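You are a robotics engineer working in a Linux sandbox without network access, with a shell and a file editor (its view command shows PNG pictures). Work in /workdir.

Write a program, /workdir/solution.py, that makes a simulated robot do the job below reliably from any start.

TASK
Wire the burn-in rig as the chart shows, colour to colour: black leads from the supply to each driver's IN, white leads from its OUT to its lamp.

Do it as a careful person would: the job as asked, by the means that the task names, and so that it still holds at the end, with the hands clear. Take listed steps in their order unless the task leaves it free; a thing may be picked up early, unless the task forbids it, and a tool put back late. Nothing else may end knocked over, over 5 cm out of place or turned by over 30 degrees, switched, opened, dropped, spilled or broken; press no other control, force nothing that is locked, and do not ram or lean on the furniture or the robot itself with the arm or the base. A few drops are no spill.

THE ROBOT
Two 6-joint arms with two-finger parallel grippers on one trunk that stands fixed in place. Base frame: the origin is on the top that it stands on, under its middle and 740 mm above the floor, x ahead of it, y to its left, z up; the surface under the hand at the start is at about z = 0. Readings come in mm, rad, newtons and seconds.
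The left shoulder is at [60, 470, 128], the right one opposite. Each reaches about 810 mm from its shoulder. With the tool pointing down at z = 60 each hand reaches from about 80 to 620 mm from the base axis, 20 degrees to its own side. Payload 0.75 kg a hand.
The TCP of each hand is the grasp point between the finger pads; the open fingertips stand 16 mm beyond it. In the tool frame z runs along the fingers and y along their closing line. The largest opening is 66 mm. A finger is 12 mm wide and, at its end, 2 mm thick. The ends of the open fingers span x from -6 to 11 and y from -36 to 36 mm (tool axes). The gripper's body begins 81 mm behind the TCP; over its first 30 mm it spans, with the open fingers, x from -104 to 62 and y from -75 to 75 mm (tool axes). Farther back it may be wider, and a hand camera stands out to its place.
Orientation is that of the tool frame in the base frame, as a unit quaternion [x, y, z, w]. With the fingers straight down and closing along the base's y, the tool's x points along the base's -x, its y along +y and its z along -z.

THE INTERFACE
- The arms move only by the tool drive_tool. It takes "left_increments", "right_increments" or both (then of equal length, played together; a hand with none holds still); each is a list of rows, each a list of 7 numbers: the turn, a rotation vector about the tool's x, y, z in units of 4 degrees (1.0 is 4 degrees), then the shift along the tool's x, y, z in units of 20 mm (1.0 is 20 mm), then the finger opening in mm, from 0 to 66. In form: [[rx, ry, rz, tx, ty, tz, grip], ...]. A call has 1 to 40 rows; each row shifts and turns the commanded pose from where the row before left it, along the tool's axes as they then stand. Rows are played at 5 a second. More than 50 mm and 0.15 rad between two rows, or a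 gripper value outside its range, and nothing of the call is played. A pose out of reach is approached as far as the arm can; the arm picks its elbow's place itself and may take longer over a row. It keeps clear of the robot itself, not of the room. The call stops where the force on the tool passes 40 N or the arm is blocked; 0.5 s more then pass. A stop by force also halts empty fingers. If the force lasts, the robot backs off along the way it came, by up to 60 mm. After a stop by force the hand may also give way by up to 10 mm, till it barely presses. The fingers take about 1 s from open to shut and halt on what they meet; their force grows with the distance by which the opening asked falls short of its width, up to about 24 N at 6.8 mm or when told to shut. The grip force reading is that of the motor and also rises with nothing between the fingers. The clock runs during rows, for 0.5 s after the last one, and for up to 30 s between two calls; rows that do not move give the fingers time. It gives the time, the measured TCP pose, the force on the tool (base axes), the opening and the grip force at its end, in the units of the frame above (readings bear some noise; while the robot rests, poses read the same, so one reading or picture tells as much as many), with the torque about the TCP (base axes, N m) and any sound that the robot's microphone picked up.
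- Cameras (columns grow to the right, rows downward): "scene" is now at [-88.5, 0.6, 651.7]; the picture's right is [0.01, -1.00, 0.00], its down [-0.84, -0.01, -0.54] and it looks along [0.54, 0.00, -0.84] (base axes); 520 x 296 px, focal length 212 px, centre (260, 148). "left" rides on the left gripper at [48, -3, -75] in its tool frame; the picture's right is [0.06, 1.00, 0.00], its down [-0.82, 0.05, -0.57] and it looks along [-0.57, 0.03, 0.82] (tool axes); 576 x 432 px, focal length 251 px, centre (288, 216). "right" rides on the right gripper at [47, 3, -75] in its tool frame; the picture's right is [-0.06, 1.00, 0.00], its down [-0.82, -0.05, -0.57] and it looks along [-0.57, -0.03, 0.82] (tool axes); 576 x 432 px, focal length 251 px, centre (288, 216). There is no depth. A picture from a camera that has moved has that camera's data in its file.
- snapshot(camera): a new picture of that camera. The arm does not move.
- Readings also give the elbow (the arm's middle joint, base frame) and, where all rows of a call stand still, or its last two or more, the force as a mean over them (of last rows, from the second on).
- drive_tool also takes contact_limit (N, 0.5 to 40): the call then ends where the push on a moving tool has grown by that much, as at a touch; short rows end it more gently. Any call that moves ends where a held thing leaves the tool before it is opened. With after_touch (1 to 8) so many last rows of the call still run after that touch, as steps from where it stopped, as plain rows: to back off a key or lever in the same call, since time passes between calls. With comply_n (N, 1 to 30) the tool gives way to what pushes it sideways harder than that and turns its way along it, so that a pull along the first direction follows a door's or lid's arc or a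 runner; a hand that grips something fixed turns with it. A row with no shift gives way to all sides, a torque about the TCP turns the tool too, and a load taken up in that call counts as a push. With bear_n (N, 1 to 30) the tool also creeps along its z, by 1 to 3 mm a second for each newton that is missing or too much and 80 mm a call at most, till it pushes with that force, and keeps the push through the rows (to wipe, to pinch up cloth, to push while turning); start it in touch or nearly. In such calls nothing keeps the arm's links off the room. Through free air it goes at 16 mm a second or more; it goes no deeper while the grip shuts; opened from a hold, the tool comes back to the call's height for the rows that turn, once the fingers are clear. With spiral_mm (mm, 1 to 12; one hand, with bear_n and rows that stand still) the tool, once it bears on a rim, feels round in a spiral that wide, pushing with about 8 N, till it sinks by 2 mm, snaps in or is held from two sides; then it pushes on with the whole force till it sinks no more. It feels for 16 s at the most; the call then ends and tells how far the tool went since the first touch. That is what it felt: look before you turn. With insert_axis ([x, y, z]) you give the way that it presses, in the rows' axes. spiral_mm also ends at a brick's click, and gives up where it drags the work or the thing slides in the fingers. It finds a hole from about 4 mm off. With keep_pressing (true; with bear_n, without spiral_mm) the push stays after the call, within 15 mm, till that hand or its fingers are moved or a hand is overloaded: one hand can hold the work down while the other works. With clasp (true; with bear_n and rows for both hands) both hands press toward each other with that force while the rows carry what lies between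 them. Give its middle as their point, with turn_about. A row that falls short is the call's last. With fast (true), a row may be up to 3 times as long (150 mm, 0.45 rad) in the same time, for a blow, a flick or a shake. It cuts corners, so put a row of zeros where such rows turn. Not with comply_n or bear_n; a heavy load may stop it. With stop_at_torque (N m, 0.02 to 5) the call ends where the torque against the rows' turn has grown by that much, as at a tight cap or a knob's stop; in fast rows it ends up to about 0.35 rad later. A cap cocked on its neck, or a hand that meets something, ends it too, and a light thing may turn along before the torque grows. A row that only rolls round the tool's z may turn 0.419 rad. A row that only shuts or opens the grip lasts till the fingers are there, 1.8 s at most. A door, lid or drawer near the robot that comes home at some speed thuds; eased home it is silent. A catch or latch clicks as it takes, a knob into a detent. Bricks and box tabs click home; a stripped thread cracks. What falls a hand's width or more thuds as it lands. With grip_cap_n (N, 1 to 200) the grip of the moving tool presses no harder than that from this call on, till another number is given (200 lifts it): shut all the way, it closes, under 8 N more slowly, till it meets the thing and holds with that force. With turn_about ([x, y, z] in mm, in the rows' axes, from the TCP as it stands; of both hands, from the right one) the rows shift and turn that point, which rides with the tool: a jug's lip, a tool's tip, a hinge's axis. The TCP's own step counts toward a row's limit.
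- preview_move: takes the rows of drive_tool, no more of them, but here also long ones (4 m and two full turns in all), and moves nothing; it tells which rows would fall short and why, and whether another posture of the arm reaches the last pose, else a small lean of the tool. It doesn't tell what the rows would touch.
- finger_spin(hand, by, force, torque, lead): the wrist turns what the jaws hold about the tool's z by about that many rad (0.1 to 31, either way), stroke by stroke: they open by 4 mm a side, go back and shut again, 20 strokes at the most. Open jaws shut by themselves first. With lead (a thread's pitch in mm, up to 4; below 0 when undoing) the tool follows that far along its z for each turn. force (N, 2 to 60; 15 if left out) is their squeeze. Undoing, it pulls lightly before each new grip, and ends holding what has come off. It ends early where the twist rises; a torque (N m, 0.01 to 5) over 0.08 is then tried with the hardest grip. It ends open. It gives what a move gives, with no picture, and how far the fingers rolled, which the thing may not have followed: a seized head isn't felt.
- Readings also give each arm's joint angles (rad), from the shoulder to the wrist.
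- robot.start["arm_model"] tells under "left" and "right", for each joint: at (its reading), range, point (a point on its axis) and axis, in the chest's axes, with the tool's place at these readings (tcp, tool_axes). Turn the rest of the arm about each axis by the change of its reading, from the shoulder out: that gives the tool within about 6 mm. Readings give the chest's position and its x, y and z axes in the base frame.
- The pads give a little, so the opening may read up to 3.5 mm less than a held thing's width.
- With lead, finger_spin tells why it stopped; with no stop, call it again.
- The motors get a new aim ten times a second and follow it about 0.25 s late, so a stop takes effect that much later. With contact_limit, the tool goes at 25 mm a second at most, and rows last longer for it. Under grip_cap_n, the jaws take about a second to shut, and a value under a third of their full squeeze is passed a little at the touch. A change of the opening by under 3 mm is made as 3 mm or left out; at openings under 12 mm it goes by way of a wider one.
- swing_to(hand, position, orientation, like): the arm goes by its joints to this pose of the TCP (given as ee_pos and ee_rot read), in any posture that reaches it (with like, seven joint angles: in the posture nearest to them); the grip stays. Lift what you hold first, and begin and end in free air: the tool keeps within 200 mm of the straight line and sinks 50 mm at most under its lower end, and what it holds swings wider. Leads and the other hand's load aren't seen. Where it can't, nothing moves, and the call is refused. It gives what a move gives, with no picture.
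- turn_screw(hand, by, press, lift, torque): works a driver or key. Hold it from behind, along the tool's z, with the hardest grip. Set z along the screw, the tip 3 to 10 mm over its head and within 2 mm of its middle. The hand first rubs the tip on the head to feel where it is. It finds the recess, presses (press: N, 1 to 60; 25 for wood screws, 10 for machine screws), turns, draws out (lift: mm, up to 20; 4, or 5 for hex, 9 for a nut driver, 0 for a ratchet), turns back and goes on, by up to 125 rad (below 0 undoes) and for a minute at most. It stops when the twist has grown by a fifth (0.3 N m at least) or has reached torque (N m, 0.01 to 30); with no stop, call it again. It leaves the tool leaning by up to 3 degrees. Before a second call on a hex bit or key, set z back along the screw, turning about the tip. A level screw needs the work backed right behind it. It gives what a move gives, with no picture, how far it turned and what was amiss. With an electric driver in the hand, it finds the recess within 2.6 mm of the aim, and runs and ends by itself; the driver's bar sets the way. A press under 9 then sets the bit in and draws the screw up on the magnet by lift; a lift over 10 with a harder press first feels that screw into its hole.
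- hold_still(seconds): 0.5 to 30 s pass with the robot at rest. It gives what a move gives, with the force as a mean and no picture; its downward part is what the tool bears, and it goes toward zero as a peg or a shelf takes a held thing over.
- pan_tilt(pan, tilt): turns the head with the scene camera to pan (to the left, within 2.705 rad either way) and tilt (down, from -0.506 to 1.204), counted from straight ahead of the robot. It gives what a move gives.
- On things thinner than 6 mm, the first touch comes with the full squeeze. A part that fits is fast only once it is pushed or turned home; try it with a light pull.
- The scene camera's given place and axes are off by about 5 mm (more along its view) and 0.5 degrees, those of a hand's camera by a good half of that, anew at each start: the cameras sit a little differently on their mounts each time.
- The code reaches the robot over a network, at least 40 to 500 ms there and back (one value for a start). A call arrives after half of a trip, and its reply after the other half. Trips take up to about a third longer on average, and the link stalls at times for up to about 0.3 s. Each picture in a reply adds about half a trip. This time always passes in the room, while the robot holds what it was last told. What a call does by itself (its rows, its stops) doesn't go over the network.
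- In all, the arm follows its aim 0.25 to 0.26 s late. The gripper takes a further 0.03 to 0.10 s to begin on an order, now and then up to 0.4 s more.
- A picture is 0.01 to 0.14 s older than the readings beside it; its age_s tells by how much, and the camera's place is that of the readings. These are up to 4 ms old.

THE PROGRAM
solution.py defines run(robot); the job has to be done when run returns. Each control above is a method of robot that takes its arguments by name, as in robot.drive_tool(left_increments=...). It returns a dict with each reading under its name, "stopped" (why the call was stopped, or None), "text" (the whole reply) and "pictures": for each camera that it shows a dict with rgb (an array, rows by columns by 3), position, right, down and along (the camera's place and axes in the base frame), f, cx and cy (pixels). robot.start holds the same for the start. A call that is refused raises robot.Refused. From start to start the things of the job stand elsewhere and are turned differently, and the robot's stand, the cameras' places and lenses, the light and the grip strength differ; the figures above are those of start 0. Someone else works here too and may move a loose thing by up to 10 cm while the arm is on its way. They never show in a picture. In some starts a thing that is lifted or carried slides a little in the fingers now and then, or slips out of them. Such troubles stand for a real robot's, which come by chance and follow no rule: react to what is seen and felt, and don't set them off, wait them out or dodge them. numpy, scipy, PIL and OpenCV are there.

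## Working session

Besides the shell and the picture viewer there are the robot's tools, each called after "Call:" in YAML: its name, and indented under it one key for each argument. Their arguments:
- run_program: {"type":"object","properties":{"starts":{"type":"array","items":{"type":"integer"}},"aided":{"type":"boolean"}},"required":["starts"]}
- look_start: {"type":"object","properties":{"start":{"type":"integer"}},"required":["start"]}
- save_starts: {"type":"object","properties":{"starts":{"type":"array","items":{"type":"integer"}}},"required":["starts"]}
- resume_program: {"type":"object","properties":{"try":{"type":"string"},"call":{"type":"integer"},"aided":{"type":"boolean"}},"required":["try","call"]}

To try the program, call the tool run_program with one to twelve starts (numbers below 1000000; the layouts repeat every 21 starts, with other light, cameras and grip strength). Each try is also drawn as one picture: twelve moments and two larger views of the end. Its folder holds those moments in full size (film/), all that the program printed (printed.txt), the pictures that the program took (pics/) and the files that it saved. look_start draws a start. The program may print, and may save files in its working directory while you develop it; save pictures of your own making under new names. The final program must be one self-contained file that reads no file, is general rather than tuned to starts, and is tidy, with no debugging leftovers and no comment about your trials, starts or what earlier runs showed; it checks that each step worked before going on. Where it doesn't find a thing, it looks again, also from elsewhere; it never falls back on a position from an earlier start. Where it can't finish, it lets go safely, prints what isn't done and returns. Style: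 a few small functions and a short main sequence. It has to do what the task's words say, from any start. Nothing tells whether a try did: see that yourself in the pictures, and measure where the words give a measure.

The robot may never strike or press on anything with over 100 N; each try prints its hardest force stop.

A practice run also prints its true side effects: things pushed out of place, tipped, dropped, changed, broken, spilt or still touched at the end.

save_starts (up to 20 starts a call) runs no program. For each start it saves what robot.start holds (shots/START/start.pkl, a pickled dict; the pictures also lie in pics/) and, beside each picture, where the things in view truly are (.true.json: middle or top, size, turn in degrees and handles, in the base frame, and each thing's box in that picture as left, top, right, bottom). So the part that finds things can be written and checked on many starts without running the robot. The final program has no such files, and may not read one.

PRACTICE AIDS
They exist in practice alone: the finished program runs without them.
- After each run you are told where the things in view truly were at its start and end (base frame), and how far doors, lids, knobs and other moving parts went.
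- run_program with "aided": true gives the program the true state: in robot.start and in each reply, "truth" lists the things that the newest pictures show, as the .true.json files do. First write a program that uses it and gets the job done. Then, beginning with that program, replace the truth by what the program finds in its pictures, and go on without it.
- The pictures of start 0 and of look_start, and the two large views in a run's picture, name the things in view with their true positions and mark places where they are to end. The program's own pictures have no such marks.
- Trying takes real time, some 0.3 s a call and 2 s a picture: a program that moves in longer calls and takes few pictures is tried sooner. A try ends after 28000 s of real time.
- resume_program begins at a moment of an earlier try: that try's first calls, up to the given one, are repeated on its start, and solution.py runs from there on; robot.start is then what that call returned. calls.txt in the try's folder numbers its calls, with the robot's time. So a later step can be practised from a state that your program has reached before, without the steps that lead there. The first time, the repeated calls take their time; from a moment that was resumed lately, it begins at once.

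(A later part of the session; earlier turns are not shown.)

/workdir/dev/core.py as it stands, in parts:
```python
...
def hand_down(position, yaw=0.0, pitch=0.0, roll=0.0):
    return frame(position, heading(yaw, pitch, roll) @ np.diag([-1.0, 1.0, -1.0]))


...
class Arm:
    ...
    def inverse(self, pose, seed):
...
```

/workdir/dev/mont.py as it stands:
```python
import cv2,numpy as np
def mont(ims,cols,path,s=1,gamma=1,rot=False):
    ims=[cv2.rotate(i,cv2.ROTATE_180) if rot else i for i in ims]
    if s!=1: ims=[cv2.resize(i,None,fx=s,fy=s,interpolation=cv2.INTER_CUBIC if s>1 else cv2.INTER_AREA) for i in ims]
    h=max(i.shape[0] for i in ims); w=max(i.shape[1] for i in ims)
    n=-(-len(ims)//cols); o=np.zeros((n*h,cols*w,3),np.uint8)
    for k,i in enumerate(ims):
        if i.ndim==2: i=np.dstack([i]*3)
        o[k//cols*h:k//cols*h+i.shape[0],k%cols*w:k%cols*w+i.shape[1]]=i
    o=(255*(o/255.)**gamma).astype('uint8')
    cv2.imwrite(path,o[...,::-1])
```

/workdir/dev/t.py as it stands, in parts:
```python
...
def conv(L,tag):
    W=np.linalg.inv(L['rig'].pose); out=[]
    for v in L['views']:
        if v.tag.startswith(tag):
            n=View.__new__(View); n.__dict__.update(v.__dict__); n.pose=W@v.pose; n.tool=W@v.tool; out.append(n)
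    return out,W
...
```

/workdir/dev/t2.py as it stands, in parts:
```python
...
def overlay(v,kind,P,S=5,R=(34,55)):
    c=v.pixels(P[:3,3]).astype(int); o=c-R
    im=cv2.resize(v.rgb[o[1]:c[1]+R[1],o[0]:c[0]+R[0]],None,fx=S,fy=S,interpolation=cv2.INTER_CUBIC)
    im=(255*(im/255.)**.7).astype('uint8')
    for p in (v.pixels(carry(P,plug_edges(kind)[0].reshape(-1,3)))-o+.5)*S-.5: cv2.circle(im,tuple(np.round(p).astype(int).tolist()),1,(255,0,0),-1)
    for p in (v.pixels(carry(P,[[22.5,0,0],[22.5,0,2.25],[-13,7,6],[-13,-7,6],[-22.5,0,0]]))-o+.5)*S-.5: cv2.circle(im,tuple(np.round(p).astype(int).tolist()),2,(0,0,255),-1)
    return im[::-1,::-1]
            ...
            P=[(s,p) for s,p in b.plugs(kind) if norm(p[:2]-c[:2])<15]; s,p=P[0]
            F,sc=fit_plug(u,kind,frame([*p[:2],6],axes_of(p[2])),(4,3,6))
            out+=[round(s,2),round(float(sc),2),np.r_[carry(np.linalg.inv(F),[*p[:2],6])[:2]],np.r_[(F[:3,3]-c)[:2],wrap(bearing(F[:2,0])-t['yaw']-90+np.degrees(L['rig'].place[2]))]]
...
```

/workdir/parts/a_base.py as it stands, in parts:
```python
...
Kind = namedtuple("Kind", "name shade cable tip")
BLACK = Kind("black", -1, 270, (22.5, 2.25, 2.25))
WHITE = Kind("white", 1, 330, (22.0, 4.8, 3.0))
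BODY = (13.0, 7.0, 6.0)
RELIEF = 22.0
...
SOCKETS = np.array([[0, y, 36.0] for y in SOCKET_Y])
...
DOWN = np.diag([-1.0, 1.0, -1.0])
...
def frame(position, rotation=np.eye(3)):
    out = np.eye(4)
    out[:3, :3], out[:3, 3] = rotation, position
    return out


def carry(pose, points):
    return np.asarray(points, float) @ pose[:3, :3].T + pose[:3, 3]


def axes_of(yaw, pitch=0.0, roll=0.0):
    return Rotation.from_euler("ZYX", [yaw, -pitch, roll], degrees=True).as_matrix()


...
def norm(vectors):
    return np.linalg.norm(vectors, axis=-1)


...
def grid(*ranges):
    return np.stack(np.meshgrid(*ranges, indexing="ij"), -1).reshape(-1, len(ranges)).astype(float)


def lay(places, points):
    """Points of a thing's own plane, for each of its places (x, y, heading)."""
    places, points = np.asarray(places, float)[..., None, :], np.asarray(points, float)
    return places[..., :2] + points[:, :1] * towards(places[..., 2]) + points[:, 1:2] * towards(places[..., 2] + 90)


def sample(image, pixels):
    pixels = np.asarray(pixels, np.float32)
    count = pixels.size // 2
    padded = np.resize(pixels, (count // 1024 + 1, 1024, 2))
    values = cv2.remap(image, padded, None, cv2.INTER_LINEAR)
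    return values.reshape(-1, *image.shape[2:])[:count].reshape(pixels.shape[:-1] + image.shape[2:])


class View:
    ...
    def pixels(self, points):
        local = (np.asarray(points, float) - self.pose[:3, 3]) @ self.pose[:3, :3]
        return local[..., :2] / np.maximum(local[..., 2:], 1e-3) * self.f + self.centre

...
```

View /workdir/dev/m0.png

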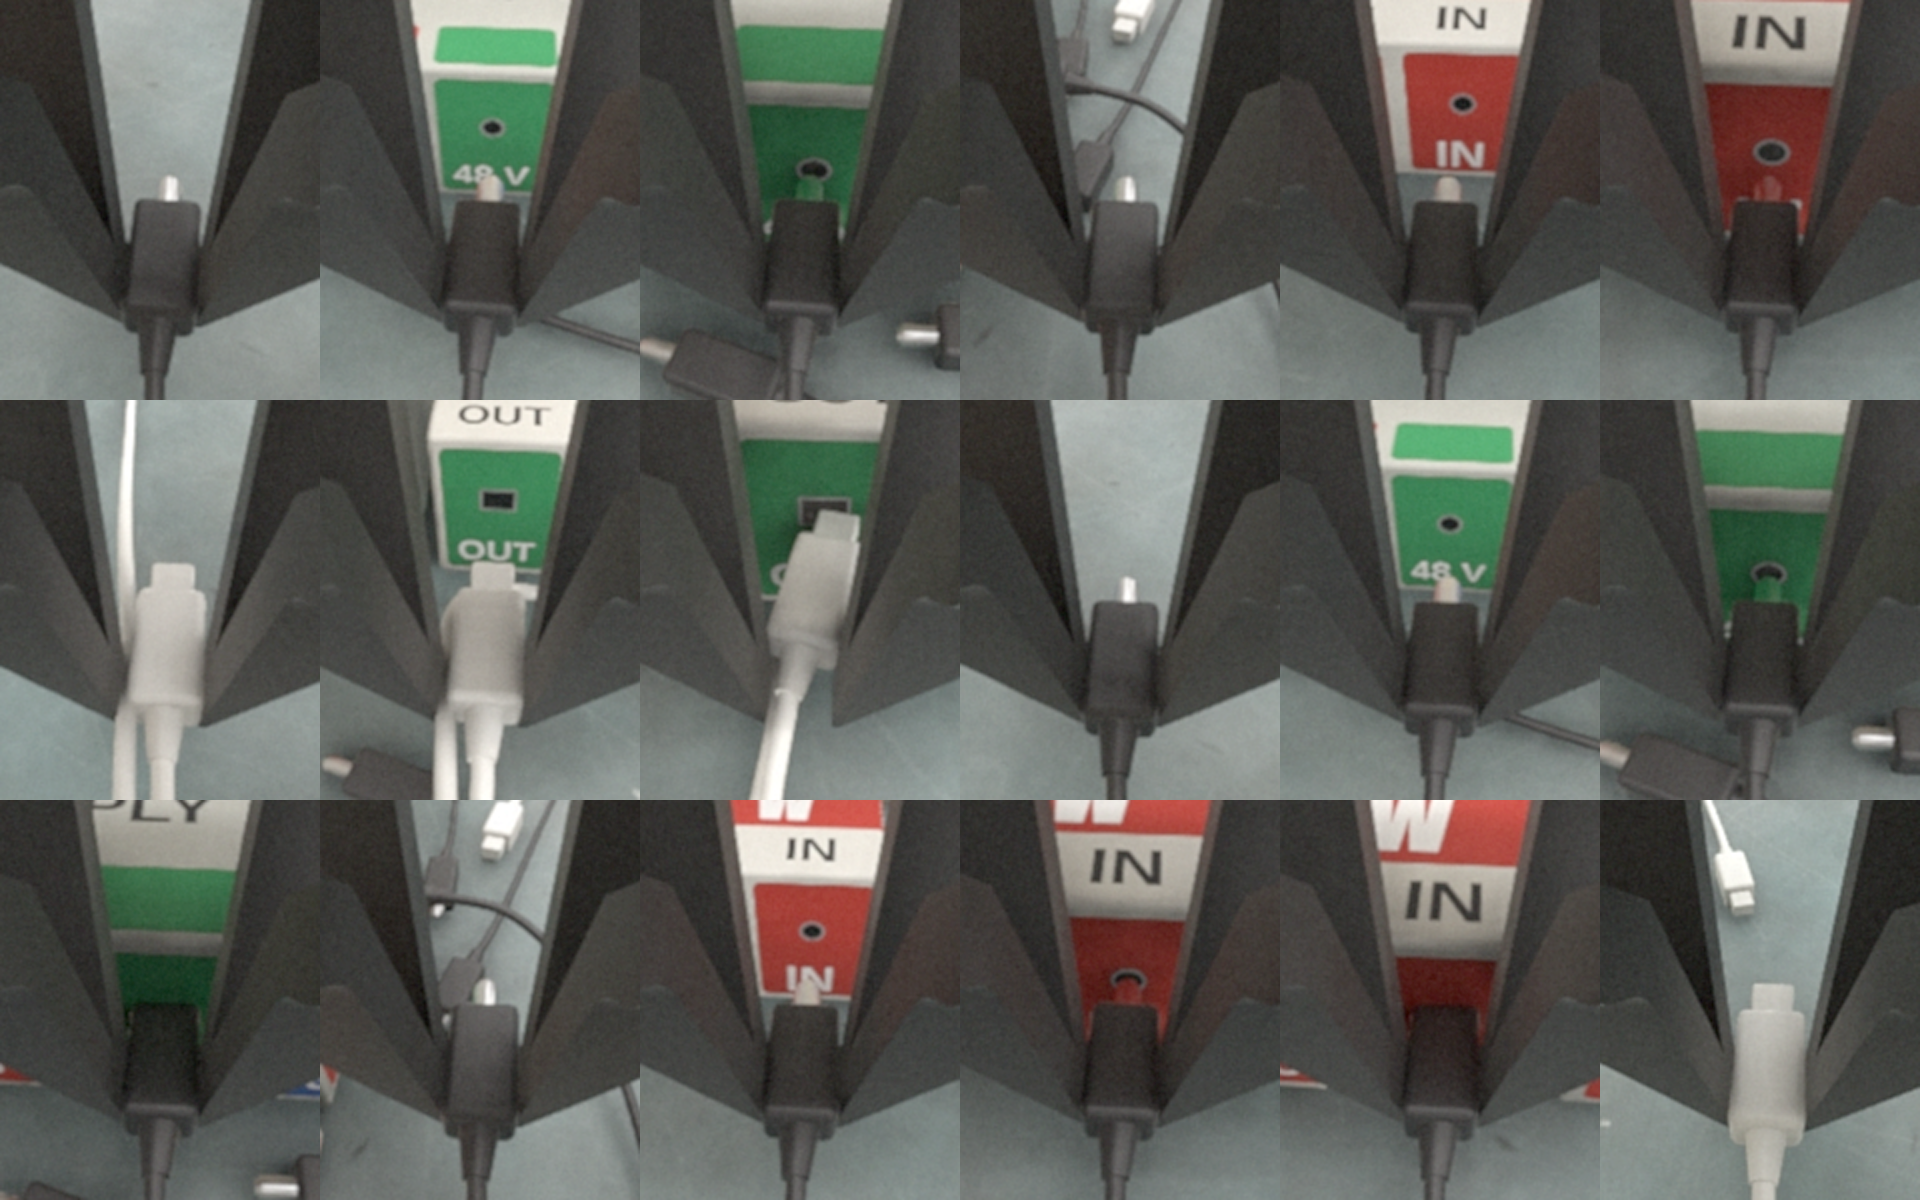

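```bash
cd /workdir; cat > dev/t3.py <<'EOF'
import sys; sys.path.insert(0,'dev')
from t import *
np.set_printoptions(precision=1,suppress=True)
for r in ('011_start0','012_start1','012_start3'):
    L=pickle.load(open(f'runs/{r}/log.pkl','rb'))
    print(r,L['par'],L['rig'].place)
    for v in L['views']:
        if v.tag in('grasp','shut','lift','front','near','touch','relax','open') :
            t=v.plug; ax=axes_of(t['yaw']+90,t['tilt']-90)[:,0]
            print(v.tag,t['size'],t['centre'],t['yaw'],t['tilt'],carry(np.linalg.inv(v.tool),t['centre']),np.degrees(ax@v.tool[:3,:3])[1:])
EOF
python3 dev/t3.py; cat runs/012_start3/solution.py
```

```text
011_start0 {'left': (array([-0. , -0. , -0. ,  0.1,  0. , -0.1]), array([ 0.6, -1.4, -1.5, -0. ,  0. ,  0. ])), 'right': (array([ 0. ,  0. , -0. , -0. , -0. ,  0.1]), array([-4.5,  0.6,  3.9, -0. , -0. , -0. ]))} [419.3  47.5   0. ]
grasp [14.0, 12.0, 45.0] [281.0, 61.0, 6.0] 168.0 90 [ 1.1 -0.4 11.5] [-0.2  0.1]
shut [14.0, 12.0, 45.0] [279.0, 62.0, 6.0] 168.0 90 [ 2.1 -1.6 11.6] [-0.3  0.4]
lift [14.0, 12.0, 45.0] [280.0, 63.0, 67.0] 168.0 90 [ 2.  -0.9 11. ] [ 0.3 -0.2]
front [14.0, 12.0, 45.0] [350.0, 69.0, 64.0] -90.0 90 [-1.4  1.7 10.9] [-0.3 -0.2]
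near [14.0, 12.0, 45.0] [396.0, 71.0, 36.0] -90.0 90 [-2.   1.7 10.9] [0.1 0.1]
touch [14.0, 12.0, 45.0] [399.0, 71.0, 36.0] -90.0 90 [-1.6  1.6 11.5] [0.2 0.2]
relax [14.0, 12.0, 45.0] [407.0, 71.0, 36.0] -90.0 90 [-1.1  1.6 11.4] [0.1 0.6]
open [14.0, 12.0, 45.0] [407.0, 71.0, 36.0] -90.0 90 [-2.   2.6 10. ] [0.5 0.5]
grasp [14.0, 12.0, 45.0] [368.0, 156.0, 6.0] -180.0 90 [ 1.6 -0.1 11.3] [-0.2  0.2]
shut [14.0, 12.0, 45.0] [369.0, 156.0, 6.0] -180.0 90 [ 1.6 -0.5 11.4] [-0.1  0.4]
lift [14.0, 12.0, 45.0] [368.0, 158.0, 68.0] -179.0 90 [ 2.  -0.3 11.1] [ 0.8 -0.2]
front [14.0, 12.0, 45.0] [352.0, 167.0, 63.0] -90.0 90 [-0.8  2.4 11.5] [0.2 0.3]
near [14.0, 12.0, 45.0] [396.0, 167.0, 37.0] -90.0 90 [-1.3  1.9 11.4] [-0.1  0.1]
touch [14.0, 12.0, 45.0] [399.0, 167.0, 36.0] -90.0 89 [-1.4  1.7 12. ] [0.2 0.9]
relax [14.0, 12.0, 45.0] [407.0, 167.0, 36.0] -90.0 89 [-0.5  1.8 11.6] [-0.2  1.3]
open [14.0, 12.0, 45.0] [407.0, 167.0, 36.0] -90.0 89 [-0.4  1.9 11.8] [-0.2  1.3]
012_start1 {'left': (array([-0., -0.,  0.,  0., -0., -0.]), array([ 2.2, -0.8, -3.7, -0. ,  0. ,  0. ])), 'right': (array([ 0.,  0., -0., -0., -0.,  0.]), array([ 1. , -1.3, -0.5,  0. , -0. , -0. ]))} [422.2  50.2   0. ]
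grasp [14.0, 12.0, 44.0] [190.0, 119.0, 6.0] 167.0 90 [-0.9 -0.9 11.8] [ 0.1 -0.1]
shut [14.0, 12.0, 44.0] [189.0, 119.0, 6.0] 167.0 90 [-1.1 -2.3 12. ] [ 0.1 -0.1]
lift [14.0, 12.0, 44.0] [186.0, 118.0, 69.0] 167.0 90 [-1.6 -3.  11.9] [-0.1 -0.2]
front [14.0, 12.0, 44.0] [351.0, 209.0, 63.0] -90.0 93 [ 0.8 -0.4 12.1] [-0.4 -3.3]
near [14.0, 12.0, 44.0] [395.0, 209.0, 35.0] -91.0 93 [ 0.2 -0.1 11.4] [-0.6 -3. ]
touch [14.0, 12.0, 44.0] [399.0, 209.0, 36.0] -90.0 91 [ 0.4 -0.8 11.5] [-0.2 -0.9]
relax [14.0, 12.0, 44.0] [407.0, 209.0, 36.0] -90.0 91 [ 0.3 -0.6 11.5] [-0.4 -0.8]
open [14.0, 12.0, 44.0] [407.0, 209.0, 36.0] -90.0 91 [ 0.2 -0.3 11.6] [-0.4 -0.8]
012_start3 {'left': (array([ 0., -0.,  0., -0.,  0.,  0.]), array([ 0.3, -2.8,  3.5, -0. , -0. , -0. ])), 'right': (array([ 0. , -0. ,  0. , -0.1, -0. , -0. ]), array([ 1.5, -5.2,  1.1,  0. , -0. , -0. ]))} [414.8  53.3   0. ]
grasp [14.0, 12.0, 44.0] [155.0, 71.0, 6.0] 174.0 90 [-0.   1.1 12.1] [-0.4  0.2]
shut [14.0, 12.0, 44.0] [160.0, 71.0, 6.0] 174.0 91 [-0.5  6.9 12.5] [-0.4 -1.1]
lift [14.0, 12.0, 44.0] [161.0, 71.0, 68.0] 173.0 91 [-0.7  7.1 11.7] [-0.4 -1.4]
front [14.0, 12.0, 44.0] [348.0, 211.0, 62.0] -91.0 91 [-4.7 -2.8 12.6] [-0.7 -1. ]
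near [14.0, 12.0, 44.0] [395.0, 210.0, 36.0] -91.0 91 [-4.9 -2.7 12. ] [-1.1 -0.9]
touch [14.0, 12.0, 44.0] [398.0, 209.0, 36.0] -91.0 91 [-4.9 -3.1 11.9] [-1.  -1.1]
relax [14.0, 12.0, 44.0] [406.0, 209.0, 36.0] -90.0 91 [-4.6 -3.3 12.1] [-0.3 -0.8]
open [14.0, 12.0, 44.0] [406.0, 209.0, 36.0] -90.0 91 [-4.5 -3.  12.3] [-0.4 -0.9]
import sys; sys.path.insert(0,'/workdir/dev')
from exp import *
def run(robot):
    s=X(robot); a=s.a; rig=s.rig
    shift=np.array([420-rig.place[0],50*np.sign(rig.place[1])-rig.place[1],0])
    F={}
    for p in ([300,200,200],[200,200,200],[200,50,200]):
        a.move(hand_down(p,-90)); s.plug('find',True)
        for t in s.views[-1].truth:
            if t['name']=='flat plug' and abs(t['yaw'])>90 and t['centre'][1]>-20: F[tuple(t['centre'])]=t
    say(list(F))
    for P,k in zip(sorted(F.values(),key=lambda t:-t['centre'][0]),(4,2)):
        a.move(hand_down([250,200,150],-45))
        s.grasp(P)
        S=rig.sockets[k]; say('socket',S)
        a.move(hand_down([300,S[1],100],-45),step=25)
        g=hand_down(S+[-70,0,40],0); a.move(g,step=25); t=s.plug('front')
        inhand=tip_in_hand(s,t,shift)
        def at(d): 
            g=hand_down([0,0,0],0); g[:3,3]=S+d-g[:3,:3]@inhand; return g
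        g0=at([0,0,0])
        g=at([-15,0,0]); a.move(g,step=10); a.settle(g); say('bias',np.degrees(a.bias))
        g=at([-2,0,0]); a.move(g,step=2); a.settle(g,.6); s.show('near',g0); s.plug('near'); say('bias',np.degrees(a.bias))
        a.move(at([1,0,0]),push=[2,0,0]); s.show('touch',g0); s.plug('touch')
        for r in (1,2,3):
            if (a.pose-g0)[0,3]>2: break
            a.follow([at([1.5,r*np.cos(t),r*np.sin(t)]) for t in np.arange(13)*np.pi/6]+[at([1.5,0,0])],push=[4,0,0]); s.show('circle %d'%r,g0); s.plug('circle')
        for f in (4,8,10,12,14,16,18,20,22,24):
            d=(a.pose-g0)[0,3]
            ok=a.move(at([d+2,0,0]),push=[f,0,0],rest=2); s.show('press %d'%f,g0); s.plug('push')
            if extra(a.reply) or a.force[0]<-34: break
        a.move(a.pose); s.show('relax',g0); s.plug('relax')
        a.fingers(26,5); s.show('open',g0); s.plug('open')
        a.move(frame([-5,0,40])@a.pose); s.plug('up'); a.anchor()
    park(a); s.plug('end'); robot.snapshot(camera='scene')
    s.save()
```

```bash
cd /workdir; cat > parts/e_fit.py <<'EOF'


def plug_edges(kind):
    """Stretches of a plug's outline as seen from above and behind: their points and the way out of each."""
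    length, width, height = OUTLINE
    along = np.linspace(-1, 1, 6)
    edges = [(grid(along * 2 + x, [s * width], [height - 1]), [0, s, 0]) for s in (-1, 1) for x in (-7, 0, 8.5)]
    edges += [(grid([-length], s * (4.6 + 0.5 * along), [-height]), [-1, 0, 0]) for s in (-1, 1)]
    if kind is BLACK:
        edges += [(grid([length], s * (4.4 + 0.8 * along), [height]), [1, 0, 0]) for s in (-1, 1)] * 2
    else:
        edges += [(grid([kind.tip - 0.2], s * (2 + 1.5 * along), [2.8]), [1, 0, 0]) for s in (-1, 1)] * 2
        edges += [(grid(19.5 + 1.2 * along, [s * 4.7], [2.8]), [0, s, 0]) for s in (-1, 1)]
    return np.array([points for points, _ in edges]), np.array([out for _, out in edges], float)


def fit_plug(view, kind, pose, spans):
    """Moves a plug's pose within spans (x, y, z, yaw) till its outline lies on the picture's edges."""
    points, outs = plug_edges(kind)
    image = np.log(cv2.GaussianBlur(np.float32(view.rgb), (0, 0), 0.6) + 40)
    best, spans = np.zeros(4), np.array(spans, float)
    for pitch in (0.7, 0.15):
        steps = pitch * np.array([1, 1, 1.5, 4])
        tries = best + grid(*[np.arange(-(span // step), span // step + 1) * step for span, step in zip(spans, steps)])
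        sides = []
        for flat in (points + way * (0.4 + pitch) * outs[:, None] for way in (-1, 1)):
            flat = flat.reshape(-1, 3)
            placed = np.dstack([lay(tries[:, [0, 1, 3]], flat), tries[:, 2:3] + flat[:, 2]])
            sides.append(sample(image, view.pixels(carry(pose, placed))).reshape(len(tries), *points.shape))
        rises = (sides[0] - sides[1]).mean(2) * kind.shade
        scores = np.tanh((rises.mean(2).clip(0) + 1.5 * rises.std(2)) / 0.3).mean(1) - (tries[:, 2] / 25) ** 2
        best, spans = tries[scores.argmax()], np.minimum(spans, 1.3 * steps)
    return pose @ frame(best[:3], axes_of(best[3])), scores.max()
EOF
python3 - <<'EOF'
import re
s=open('/workdir/parts/a_base.py').read()
s=s.replace('(22.5, 2.25, 2.25)','22.5').replace('(22.0, 4.8, 3.0)','22.0').replace('BODY = (13.0, 7.0, 6.0)','OUTLINE = (12.4, 6.7, 5.6)')
open('/workdir/parts/a_base.py','w').write(s)
EOF
cat > dev/t3.py <<'EOF'
import sys; sys.path.insert(0,'dev')
from t2 import *
np.set_printoptions(precision=1,suppress=True)
ims=[]
for r in ('011_start0','012_start1','012_start3'):
    L=pickle.load(open(f'runs/{r}/log.pkl','rb')); V,W=conv(L,'')
    for i,v in enumerate(V):
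        if v.tag in('shut','lift','front','near','touch','relax') :
            t=v.plug; kind=BLACK if 'round' in t['name'] else WHITE
            rel=[u for u in V[i:] if u.tag=='relax'][0]
            S=SOCKETS[norm(SOCKETS-rel.tool[:3,3]).argmin()]
            true=carry(np.linalg.inv(rel.tool),S+[9.6-kind.tip,0,0])
            out=[]
            for sp in ((5,3,0,0),(8,3,5,0)):
                t0=time.time()
                F,sc=fit_plug(v,kind,v.tool@frame([0,0,11.5],DOWN),sp)
                out+=[carry(np.linalg.inv(v.tool),F[:3,3])-true,round(float(sc),2)]
            print(r,v.tag,true,*out,'%.2f'%(time.time()-t0))
            if v.tag in('lift','near'): ims.append(overlay(v,kind,F,R=(30,60)))
mont(ims,4,'dev/m1.png')
EOF
sed -i 's/(4,3,6))/(4,3,0,6))/' dev/t2.py; python3 dev/t3.py; python3 dev/t2.py
```

```text
011_start0 shut [-0.6 -0.9 11.4] [-0.5  0.5  0.1] 0.42 [-0.7  0.5  0.4] 0.42 0.11
011_start0 lift [-0.6 -0.9 11.4] [-0.5  0.7  0.1] 0.66 [-1.1  0.4  1. ] 0.67 0.10
011_start0 front [-0.6 -0.9 11.4] [-0.4  0.6  0.1] 0.62 [-1.1  0.8  1.1] 0.64 0.10
011_start0 near [-0.6 -0.9 11.4] [-0.7  0.6  0.1] 0.5 [-1.   0.6  0.7] 0.5 0.10
011_start0 touch [-0.6 -0.9 11.4] [-0.7  0.6  0.1] 0.48 [-1.1  0.6  1. ] 0.48 0.09
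011_start0 relax [-0.6 -0.9 11.4] [-0.5  0.5  0.1] 0.47 [-1.1  0.5  1. ] 0.48 0.09
011_start0 shut [ 0.1 -0.7 11.6] [-0.6  0.4 -0.1] 0.41 [ 0.2  0.4 -1.2] 0.41 0.10
011_start0 lift [ 0.1 -0.7 11.6] [-0.5  0.4 -0.1] 0.53 [-0.7  0.4  0.1] 0.53 0.10
011_start0 front [ 0.1 -0.7 11.6] [-1.5  0.4 -0.1] 0.64 [-0.6  0.3 -1.5] 0.67 0.10
011_start0 near [ 0.1 -0.7 11.6] [-0.6  0.4 -0.1] 0.56 [-1.2  0.4  0.8] 0.57 0.10
011_start0 touch [ 0.1 -0.7 11.6] [-0.6  0.3 -0.1] 0.52 [-1.2  0.4  0.7] 0.52 0.10
011_start0 relax [ 0.1 -0.7 11.6] [-0.5  0.4 -0.1] 0.5 [-0.7  0.4  0.2] 0.51 0.10
012_start1 shut [-1.9 -0.5 11.5] [ 0.8  0.7 -0. ] 0.86 [ 1.4  0.7 -0.9] 0.88 0.11
012_start1 lift [-1.9 -0.5 11.5] [ 0.8  0.7 -0. ] 0.7 [ 1.4  0.7 -1.1] 0.72 0.10
012_start1 front [-1.9 -0.5 11.5] [ 0.3  0.7 -0. ] 0.74 [ 1.6  0.7 -2. ] 0.81 0.11
012_start1 near [-1.9 -0.5 11.5] [ 0.3  0.6 -0. ] 0.84 [ 1.6  0.6 -2.2] 0.91 0.08
012_start1 touch [-1.9 -0.5 11.5] [ 0.9  0.6 -0. ] 0.9 [ 1.5  0.6 -0.9] 0.91 0.10
012_start1 relax [-1.9 -0.5 11.5] [ 7.7  0.7 -0. ] 0.65 [ 8.2  0.6 -0.3] 0.65 0.11
012_start3 shut [ 0.6 -0.  12.1] [ 1.4  0.2 -0.6] 0.88 [ 1.8  0.2 -1.2] 0.88 0.09
012_start3 lift [ 0.6 -0.  12.1] [ 1.4  0.2 -0.6] 0.77 [ 1.8  0.2 -1.3] 0.78 0.09
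012_start3 front [ 0.6 -0.  12.1] [ 1.1  0.3 -0.6] 0.78 [ 2.3  0.3 -2.6] 0.84 0.07
012_start3 near [ 0.6 -0.  12.1] [ 1.4  0.  -0.6] 0.89 [ 2.3  0.  -2. ] 0.9 0.06
012_start3 touch [ 0.6 -0.  12.1] [ 1.6  0.  -0.6] 0.85 [ 1.7  0.  -2. ] 0.85 0.06
012_start3 relax [ 0.6 -0.  12.1] [ 1.6  0.1 -0.6] 0.49 [8.  0.3 0.3] 0.65 0.07
014_start0 l black 0.87 0.47 [-1.1  0.3] [ 0.3 -1.9  0.6] 0.81 0.53 [-3.3  2.2] [ 0.6 -2.1  0.6]
014_start0 l black 0.9 0.39 [-0.6  2.2] [ 0.2 -2.3 -0.7] 0.89 0.5 [-1.   2.1] [ 0.8 -2.5 -0.2]
015_start3 l black 0.86 0.41 [-1.3  2.4] [-6.6  3.6  0.7] 0.75 0.46 [-0.   2.5] [-6.8  3.7  1.3]
015_start3 l black 0.72 0.48 [-0.1  1.9] [-6.2  2.8  0.9] 0.75 0.52 [-0.2  2.4] [-6.3  2.8  0.6]
015_start3 l white 1.0 0.85 [ 2.5 -0.4] [-5.9  2.8  0.5] 1.0 0.92 [ 2.2 -0.6] [-5.8  2.9  0.5]
015_start3 r black 0.98 0.46 [ 0.8 -1. ] [-5.7  2.9  1. ] 0.97 0.58 [ 1.7 -0.7] [-5.5  1.8  0.1]
015_start4 l black 0.66 0.28 [2.3 0. ] [ 3.5 13.9  0.1] 0.69 0.34 [-3.5  3.2] [ 3.5  8.  -0.2]
015_start4 l white 1.0 0.88 [1.2 0. ] [3.9 2.3 0.4] 1.0 0.93 [0.4 0. ] [4.1 2.5 0.4]
015_start4 r black 0.94 0.46 [ 2.5 -2.4] [5.2 1.7 0.6] 0.96 0.54 [ 2.  -2.3] [ 5.   1.  -0.2]
015_start4 r black 0.97 0.51 [ 0.7 -0.9] [4.4 2.  1.2] 0.99 0.56 [ 1.4 -1.4] [4.6 1.6 1. ]
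015_start9 l black 0.78 0.55 [-2.4  2.4] [-5.8 -3.  -0.3] 0.75 0.63 [-3.   2.5] [-5.6 -2.9  0.2]
015_start9 l black 0.96 0.59 [0.1 1.9] [-6.3 -2.   0. ] 0.87 0.59 [-2.2  2.3] [-6.2 -2.2 -0.7]
015_start9 r black 0.96 0.53 [ 1.4 -0.6] [-5.9 -3.5 -0.8] 0.98 0.6 [ 2.5 -0.9] [-6.1 -3.6 -0.3]
015_start12 l white 0.99 0.95 [ 1.6 -0.1] [-6.4 -0.7  0.3] 1.0 0.97 [ 2.4 -0.3] [-6.6 -0.7  0.5]
015_start12 r black 0.99 0.65 [ 1.5 -1.1] [-5.  -1.7  0.8] 0.99 0.73 [ 1.1 -0.9] [-5.3 -1.7  0.2]
015_start16 r black 0.96 0.57 [-0.2 -1.8] [-4.5 -0.9 -0.1] 0.93 0.61 [ 0.8 -1.6] [-4.5 -1.  -0.5]
015_start16 r black 0.71 0.42 [0.8 0.9] [-5.4 -0.8 -0.3] 0.7 0.47 [0.6 0.9] [-5.4 -0.9  0.2]
```

View /workdir/dev/m1.png

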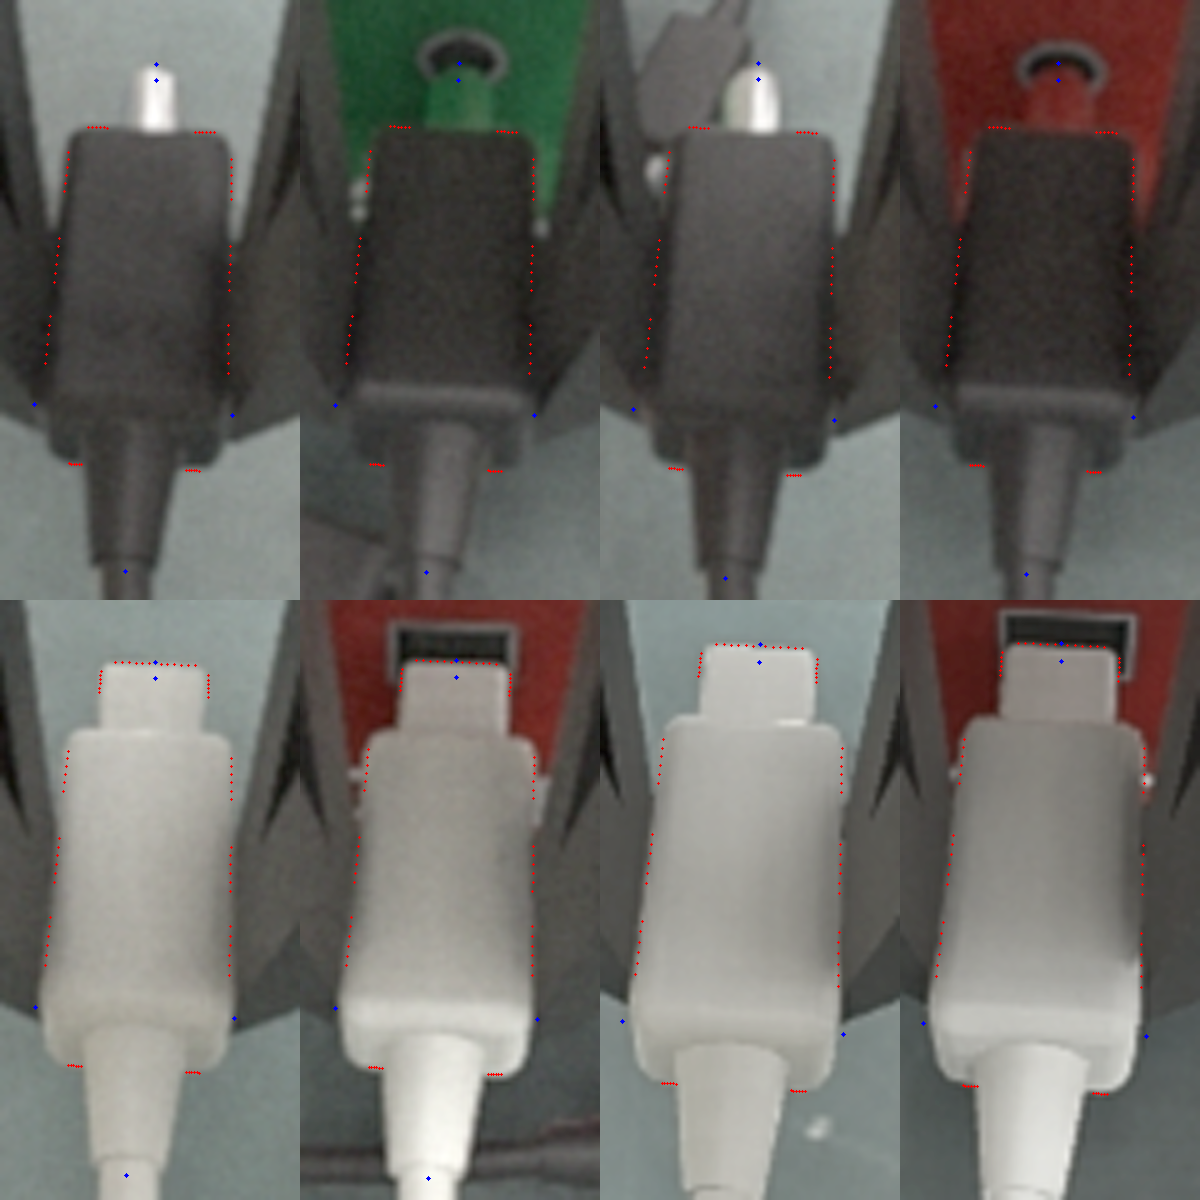

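```bash
cd /workdir; cat > dev/t4.py <<'EOF'
import sys; sys.path.insert(0,'dev')
from t import *
import json,glob
np.set_printoptions(precision=2,suppress=True,linewidth=200)
L=pickle.load(open('runs/012_start1/log.pkl','rb'))
for tag,side,aim,rep in L['log'][-4:-2]:
    print(tag,list(rep.keys()),rep['pictures'].keys(),rep['stopped']); print(rep['text'][-300:])
print(L['start']['arm_model']['left'])
T=json.load(open(sorted(glob.glob('shots/0/*scene*.true.json')+glob.glob('shots/0/pics/*scene*.true.json'))[0]))
for t in (T if isinstance(T,list) else T['things']):
    if 'plug' not in t['name'] and 'lead' not in t['name']: print({k:v for k,v in t.items() if k!='box'})
class R: start=L['start']
a=core.Arm(R,'left')
for z in (18,70,110,180):
  for r in (100,130,160,200,560,580,600):
    q=a.zero.copy()
    for rr in np.linspace(400,r,12):
        q=a.inverse(core.hand_down([60+rr*.7071,470-rr*.7071,z],0),q) if q is not None else None
    print(z,r,q)
EOF
python3 dev/t4.py; ls runs/012_start1/pics | wc -l; tail -5 runs/012_start1/calls.txt | cut -c1-200
```

```text
press 8 ['stopped', 'text', 'time', 'left_ee_pos', 'left_ee_rot', 'left_wrist_force', 'left_mean force', 'left_ft_torque', 'left_finger_gap', 'left_finger_force', 'left_joint angles', 'left_elbow', 'right_ee_pos', 'right_ee_rot', 'right_wrist_force', 'right_mean force', 'right_ft_torque', 'right_finger_gap', 'right_finger_force', 'right_joint angles', 'right_elbow', "left joints allow a turn about the tool's z of", 'chest position', 'chest axes', 'head pan, tilt', 'pictures'] dict_keys([]) None
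0
right_joint angles: [0.248, -0.534, 0.0, 1.815, 0.005, 1.827, 0.246]
right_elbow: [-38.0, -494.8, 417.0]
left joints allow a turn about the tool's z of: [3.665, -2.269]
chest position: [-0.1, 0.1, 128.1]
chest axes: [[1.0, 0.0, 0.0], [0.0, 1.0, 0.0], [0.0, 0.0, 1.0]]
head pan, tilt: [0.002, 0.998]
press 10 ['stopped', 'text', 'time', 'left_ee_pos', 'left_ee_rot', 'left_wrist_force', 'left_mean force', 'left_ft_torque', 'left_finger_gap', 'left_finger_force', 'left_joint angles', 'left_elbow', 'right_ee_pos', 'right_ee_rot', 'right_wrist_force', 'right_mean force', 'right_ft_torque', 'right_finger_gap', 'right_finger_force', 'right_joint angles', 'right_elbow', "left joints allow a turn about the tool's z of", 'chest position', 'chest axes', 'head pan, tilt', 'heard', 'pictures'] dict_keys([]) None
t angles: [0.248, -0.534, 0.0, 1.815, 0.005, 1.827, 0.246]
right_elbow: [-38.0, -494.8, 417.0]
left joints allow a turn about the tool's z of: [3.665, -2.269]
chest position: [-0.1, 0.1, 128.1]
chest axes: [[1.0, 0.0, 0.0], [0.0, 1.0, 0.0], [0.0, 0.0, 1.0]]
head pan, tilt: [0.002, 0.998]
heard: snap
{'at': [0.87493, 0.13212, 0.0, 1.30865, -0.00035, 1.71234, 0.87424], 'range': [[-3.05433, 3.05433], [-1.81514, 1.22173], [0.0, 0.0], [0.03491, 3.10669], [-3.05433, 3.05433], [-1.8326, 2.19911], [-3.05433, 3.05433]], 'point': [[60.0, 470.0, -48.0], [60.0, 470.0, 0.0], [60.0, 470.0, 0.0], [123.2, 394.4, 289.6], [250.3, 242.2, 315.5], [313.8, 166.1, 328.5], [313.1, 167.0, 223.8]], 'axis': [[0.0, 0.0, -1.0], [0.7675, 0.641, 0.0], [0.0, 0.0, 0.0], [0.7675, 0.641, 0.0], [-0.6356, 0.761, -0.1298], [0.7675, 0.6411, 0.0003], [0.007, -0.0089, 0.9999]], 'slides': [False, False, False, False, False, False, False], 'tcp': [312.5, 167.8, 128.8], 'tool_axes': [[-1.0, -0.0001, 0.0062], [0.0, 1.0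, 0.0089], [-0.0062, 0.0089, -0.9999]]}
18 100 [ 0.78 -0.66  2.89  0.    0.91  0.78]
18 130 [ 0.78 -0.5   2.81  0.    0.83  0.78]
18 160 [ 0.78 -0.37  2.72  0.    0.79  0.78]
18 200 [ 0.78 -0.22  2.6   0.    0.77  0.78]
18 560 [0.79 0.86 0.91 0.   1.37 0.78]
18 580 [0.79 0.97 0.7  0.   1.47 0.78]
18 600 None
70 100 [ 0.78 -0.83  2.76  0.    1.21  0.78]
70 130 [ 0.78 -0.67  2.69  0.    1.12  0.78]
70 160 [ 0.78 -0.53  2.62  0.    1.06  0.78]
70 200 [ 0.78 -0.37  2.5   0.    1.01  0.78]
70 560 [0.79 0.82 0.81 0.   1.51 0.78]
70 580 [0.79 0.97 0.53 0.   1.64 0.78]
70 600 None
110 100 [ 0.78 -0.89  2.64  0.    1.39  0.78]
110 130 [ 0.78 -0.74  2.58  0.    1.3   0.78]
110 160 [ 0.78 -0.61  2.52  0.    1.24  0.78]
110 200 [ 0.78 -0.45  2.41  0.    1.18  0.78]
110 560 [0.79 0.83 0.67 0.   1.65 0.78]
110 580 None
110 600 None
180 100 [ 0.78 -0.9   2.41  0.    1.64  0.78]
180 130 [ 0.78 -0.78  2.36  0.    1.56  0.78]
180 160 [ 0.78 -0.67  2.31  0.    1.5   0.78]
180 200 [ 0.78 -0.52  2.22  0.    1.44  0.78]
180 560 None
180 580 None
180 600 None
84
88 117.2 s snapshot
89 118.0 s swing_to
90 120.9 s drive_tool
91 120.9 s snapshot
92 121.1 s snapshot
```

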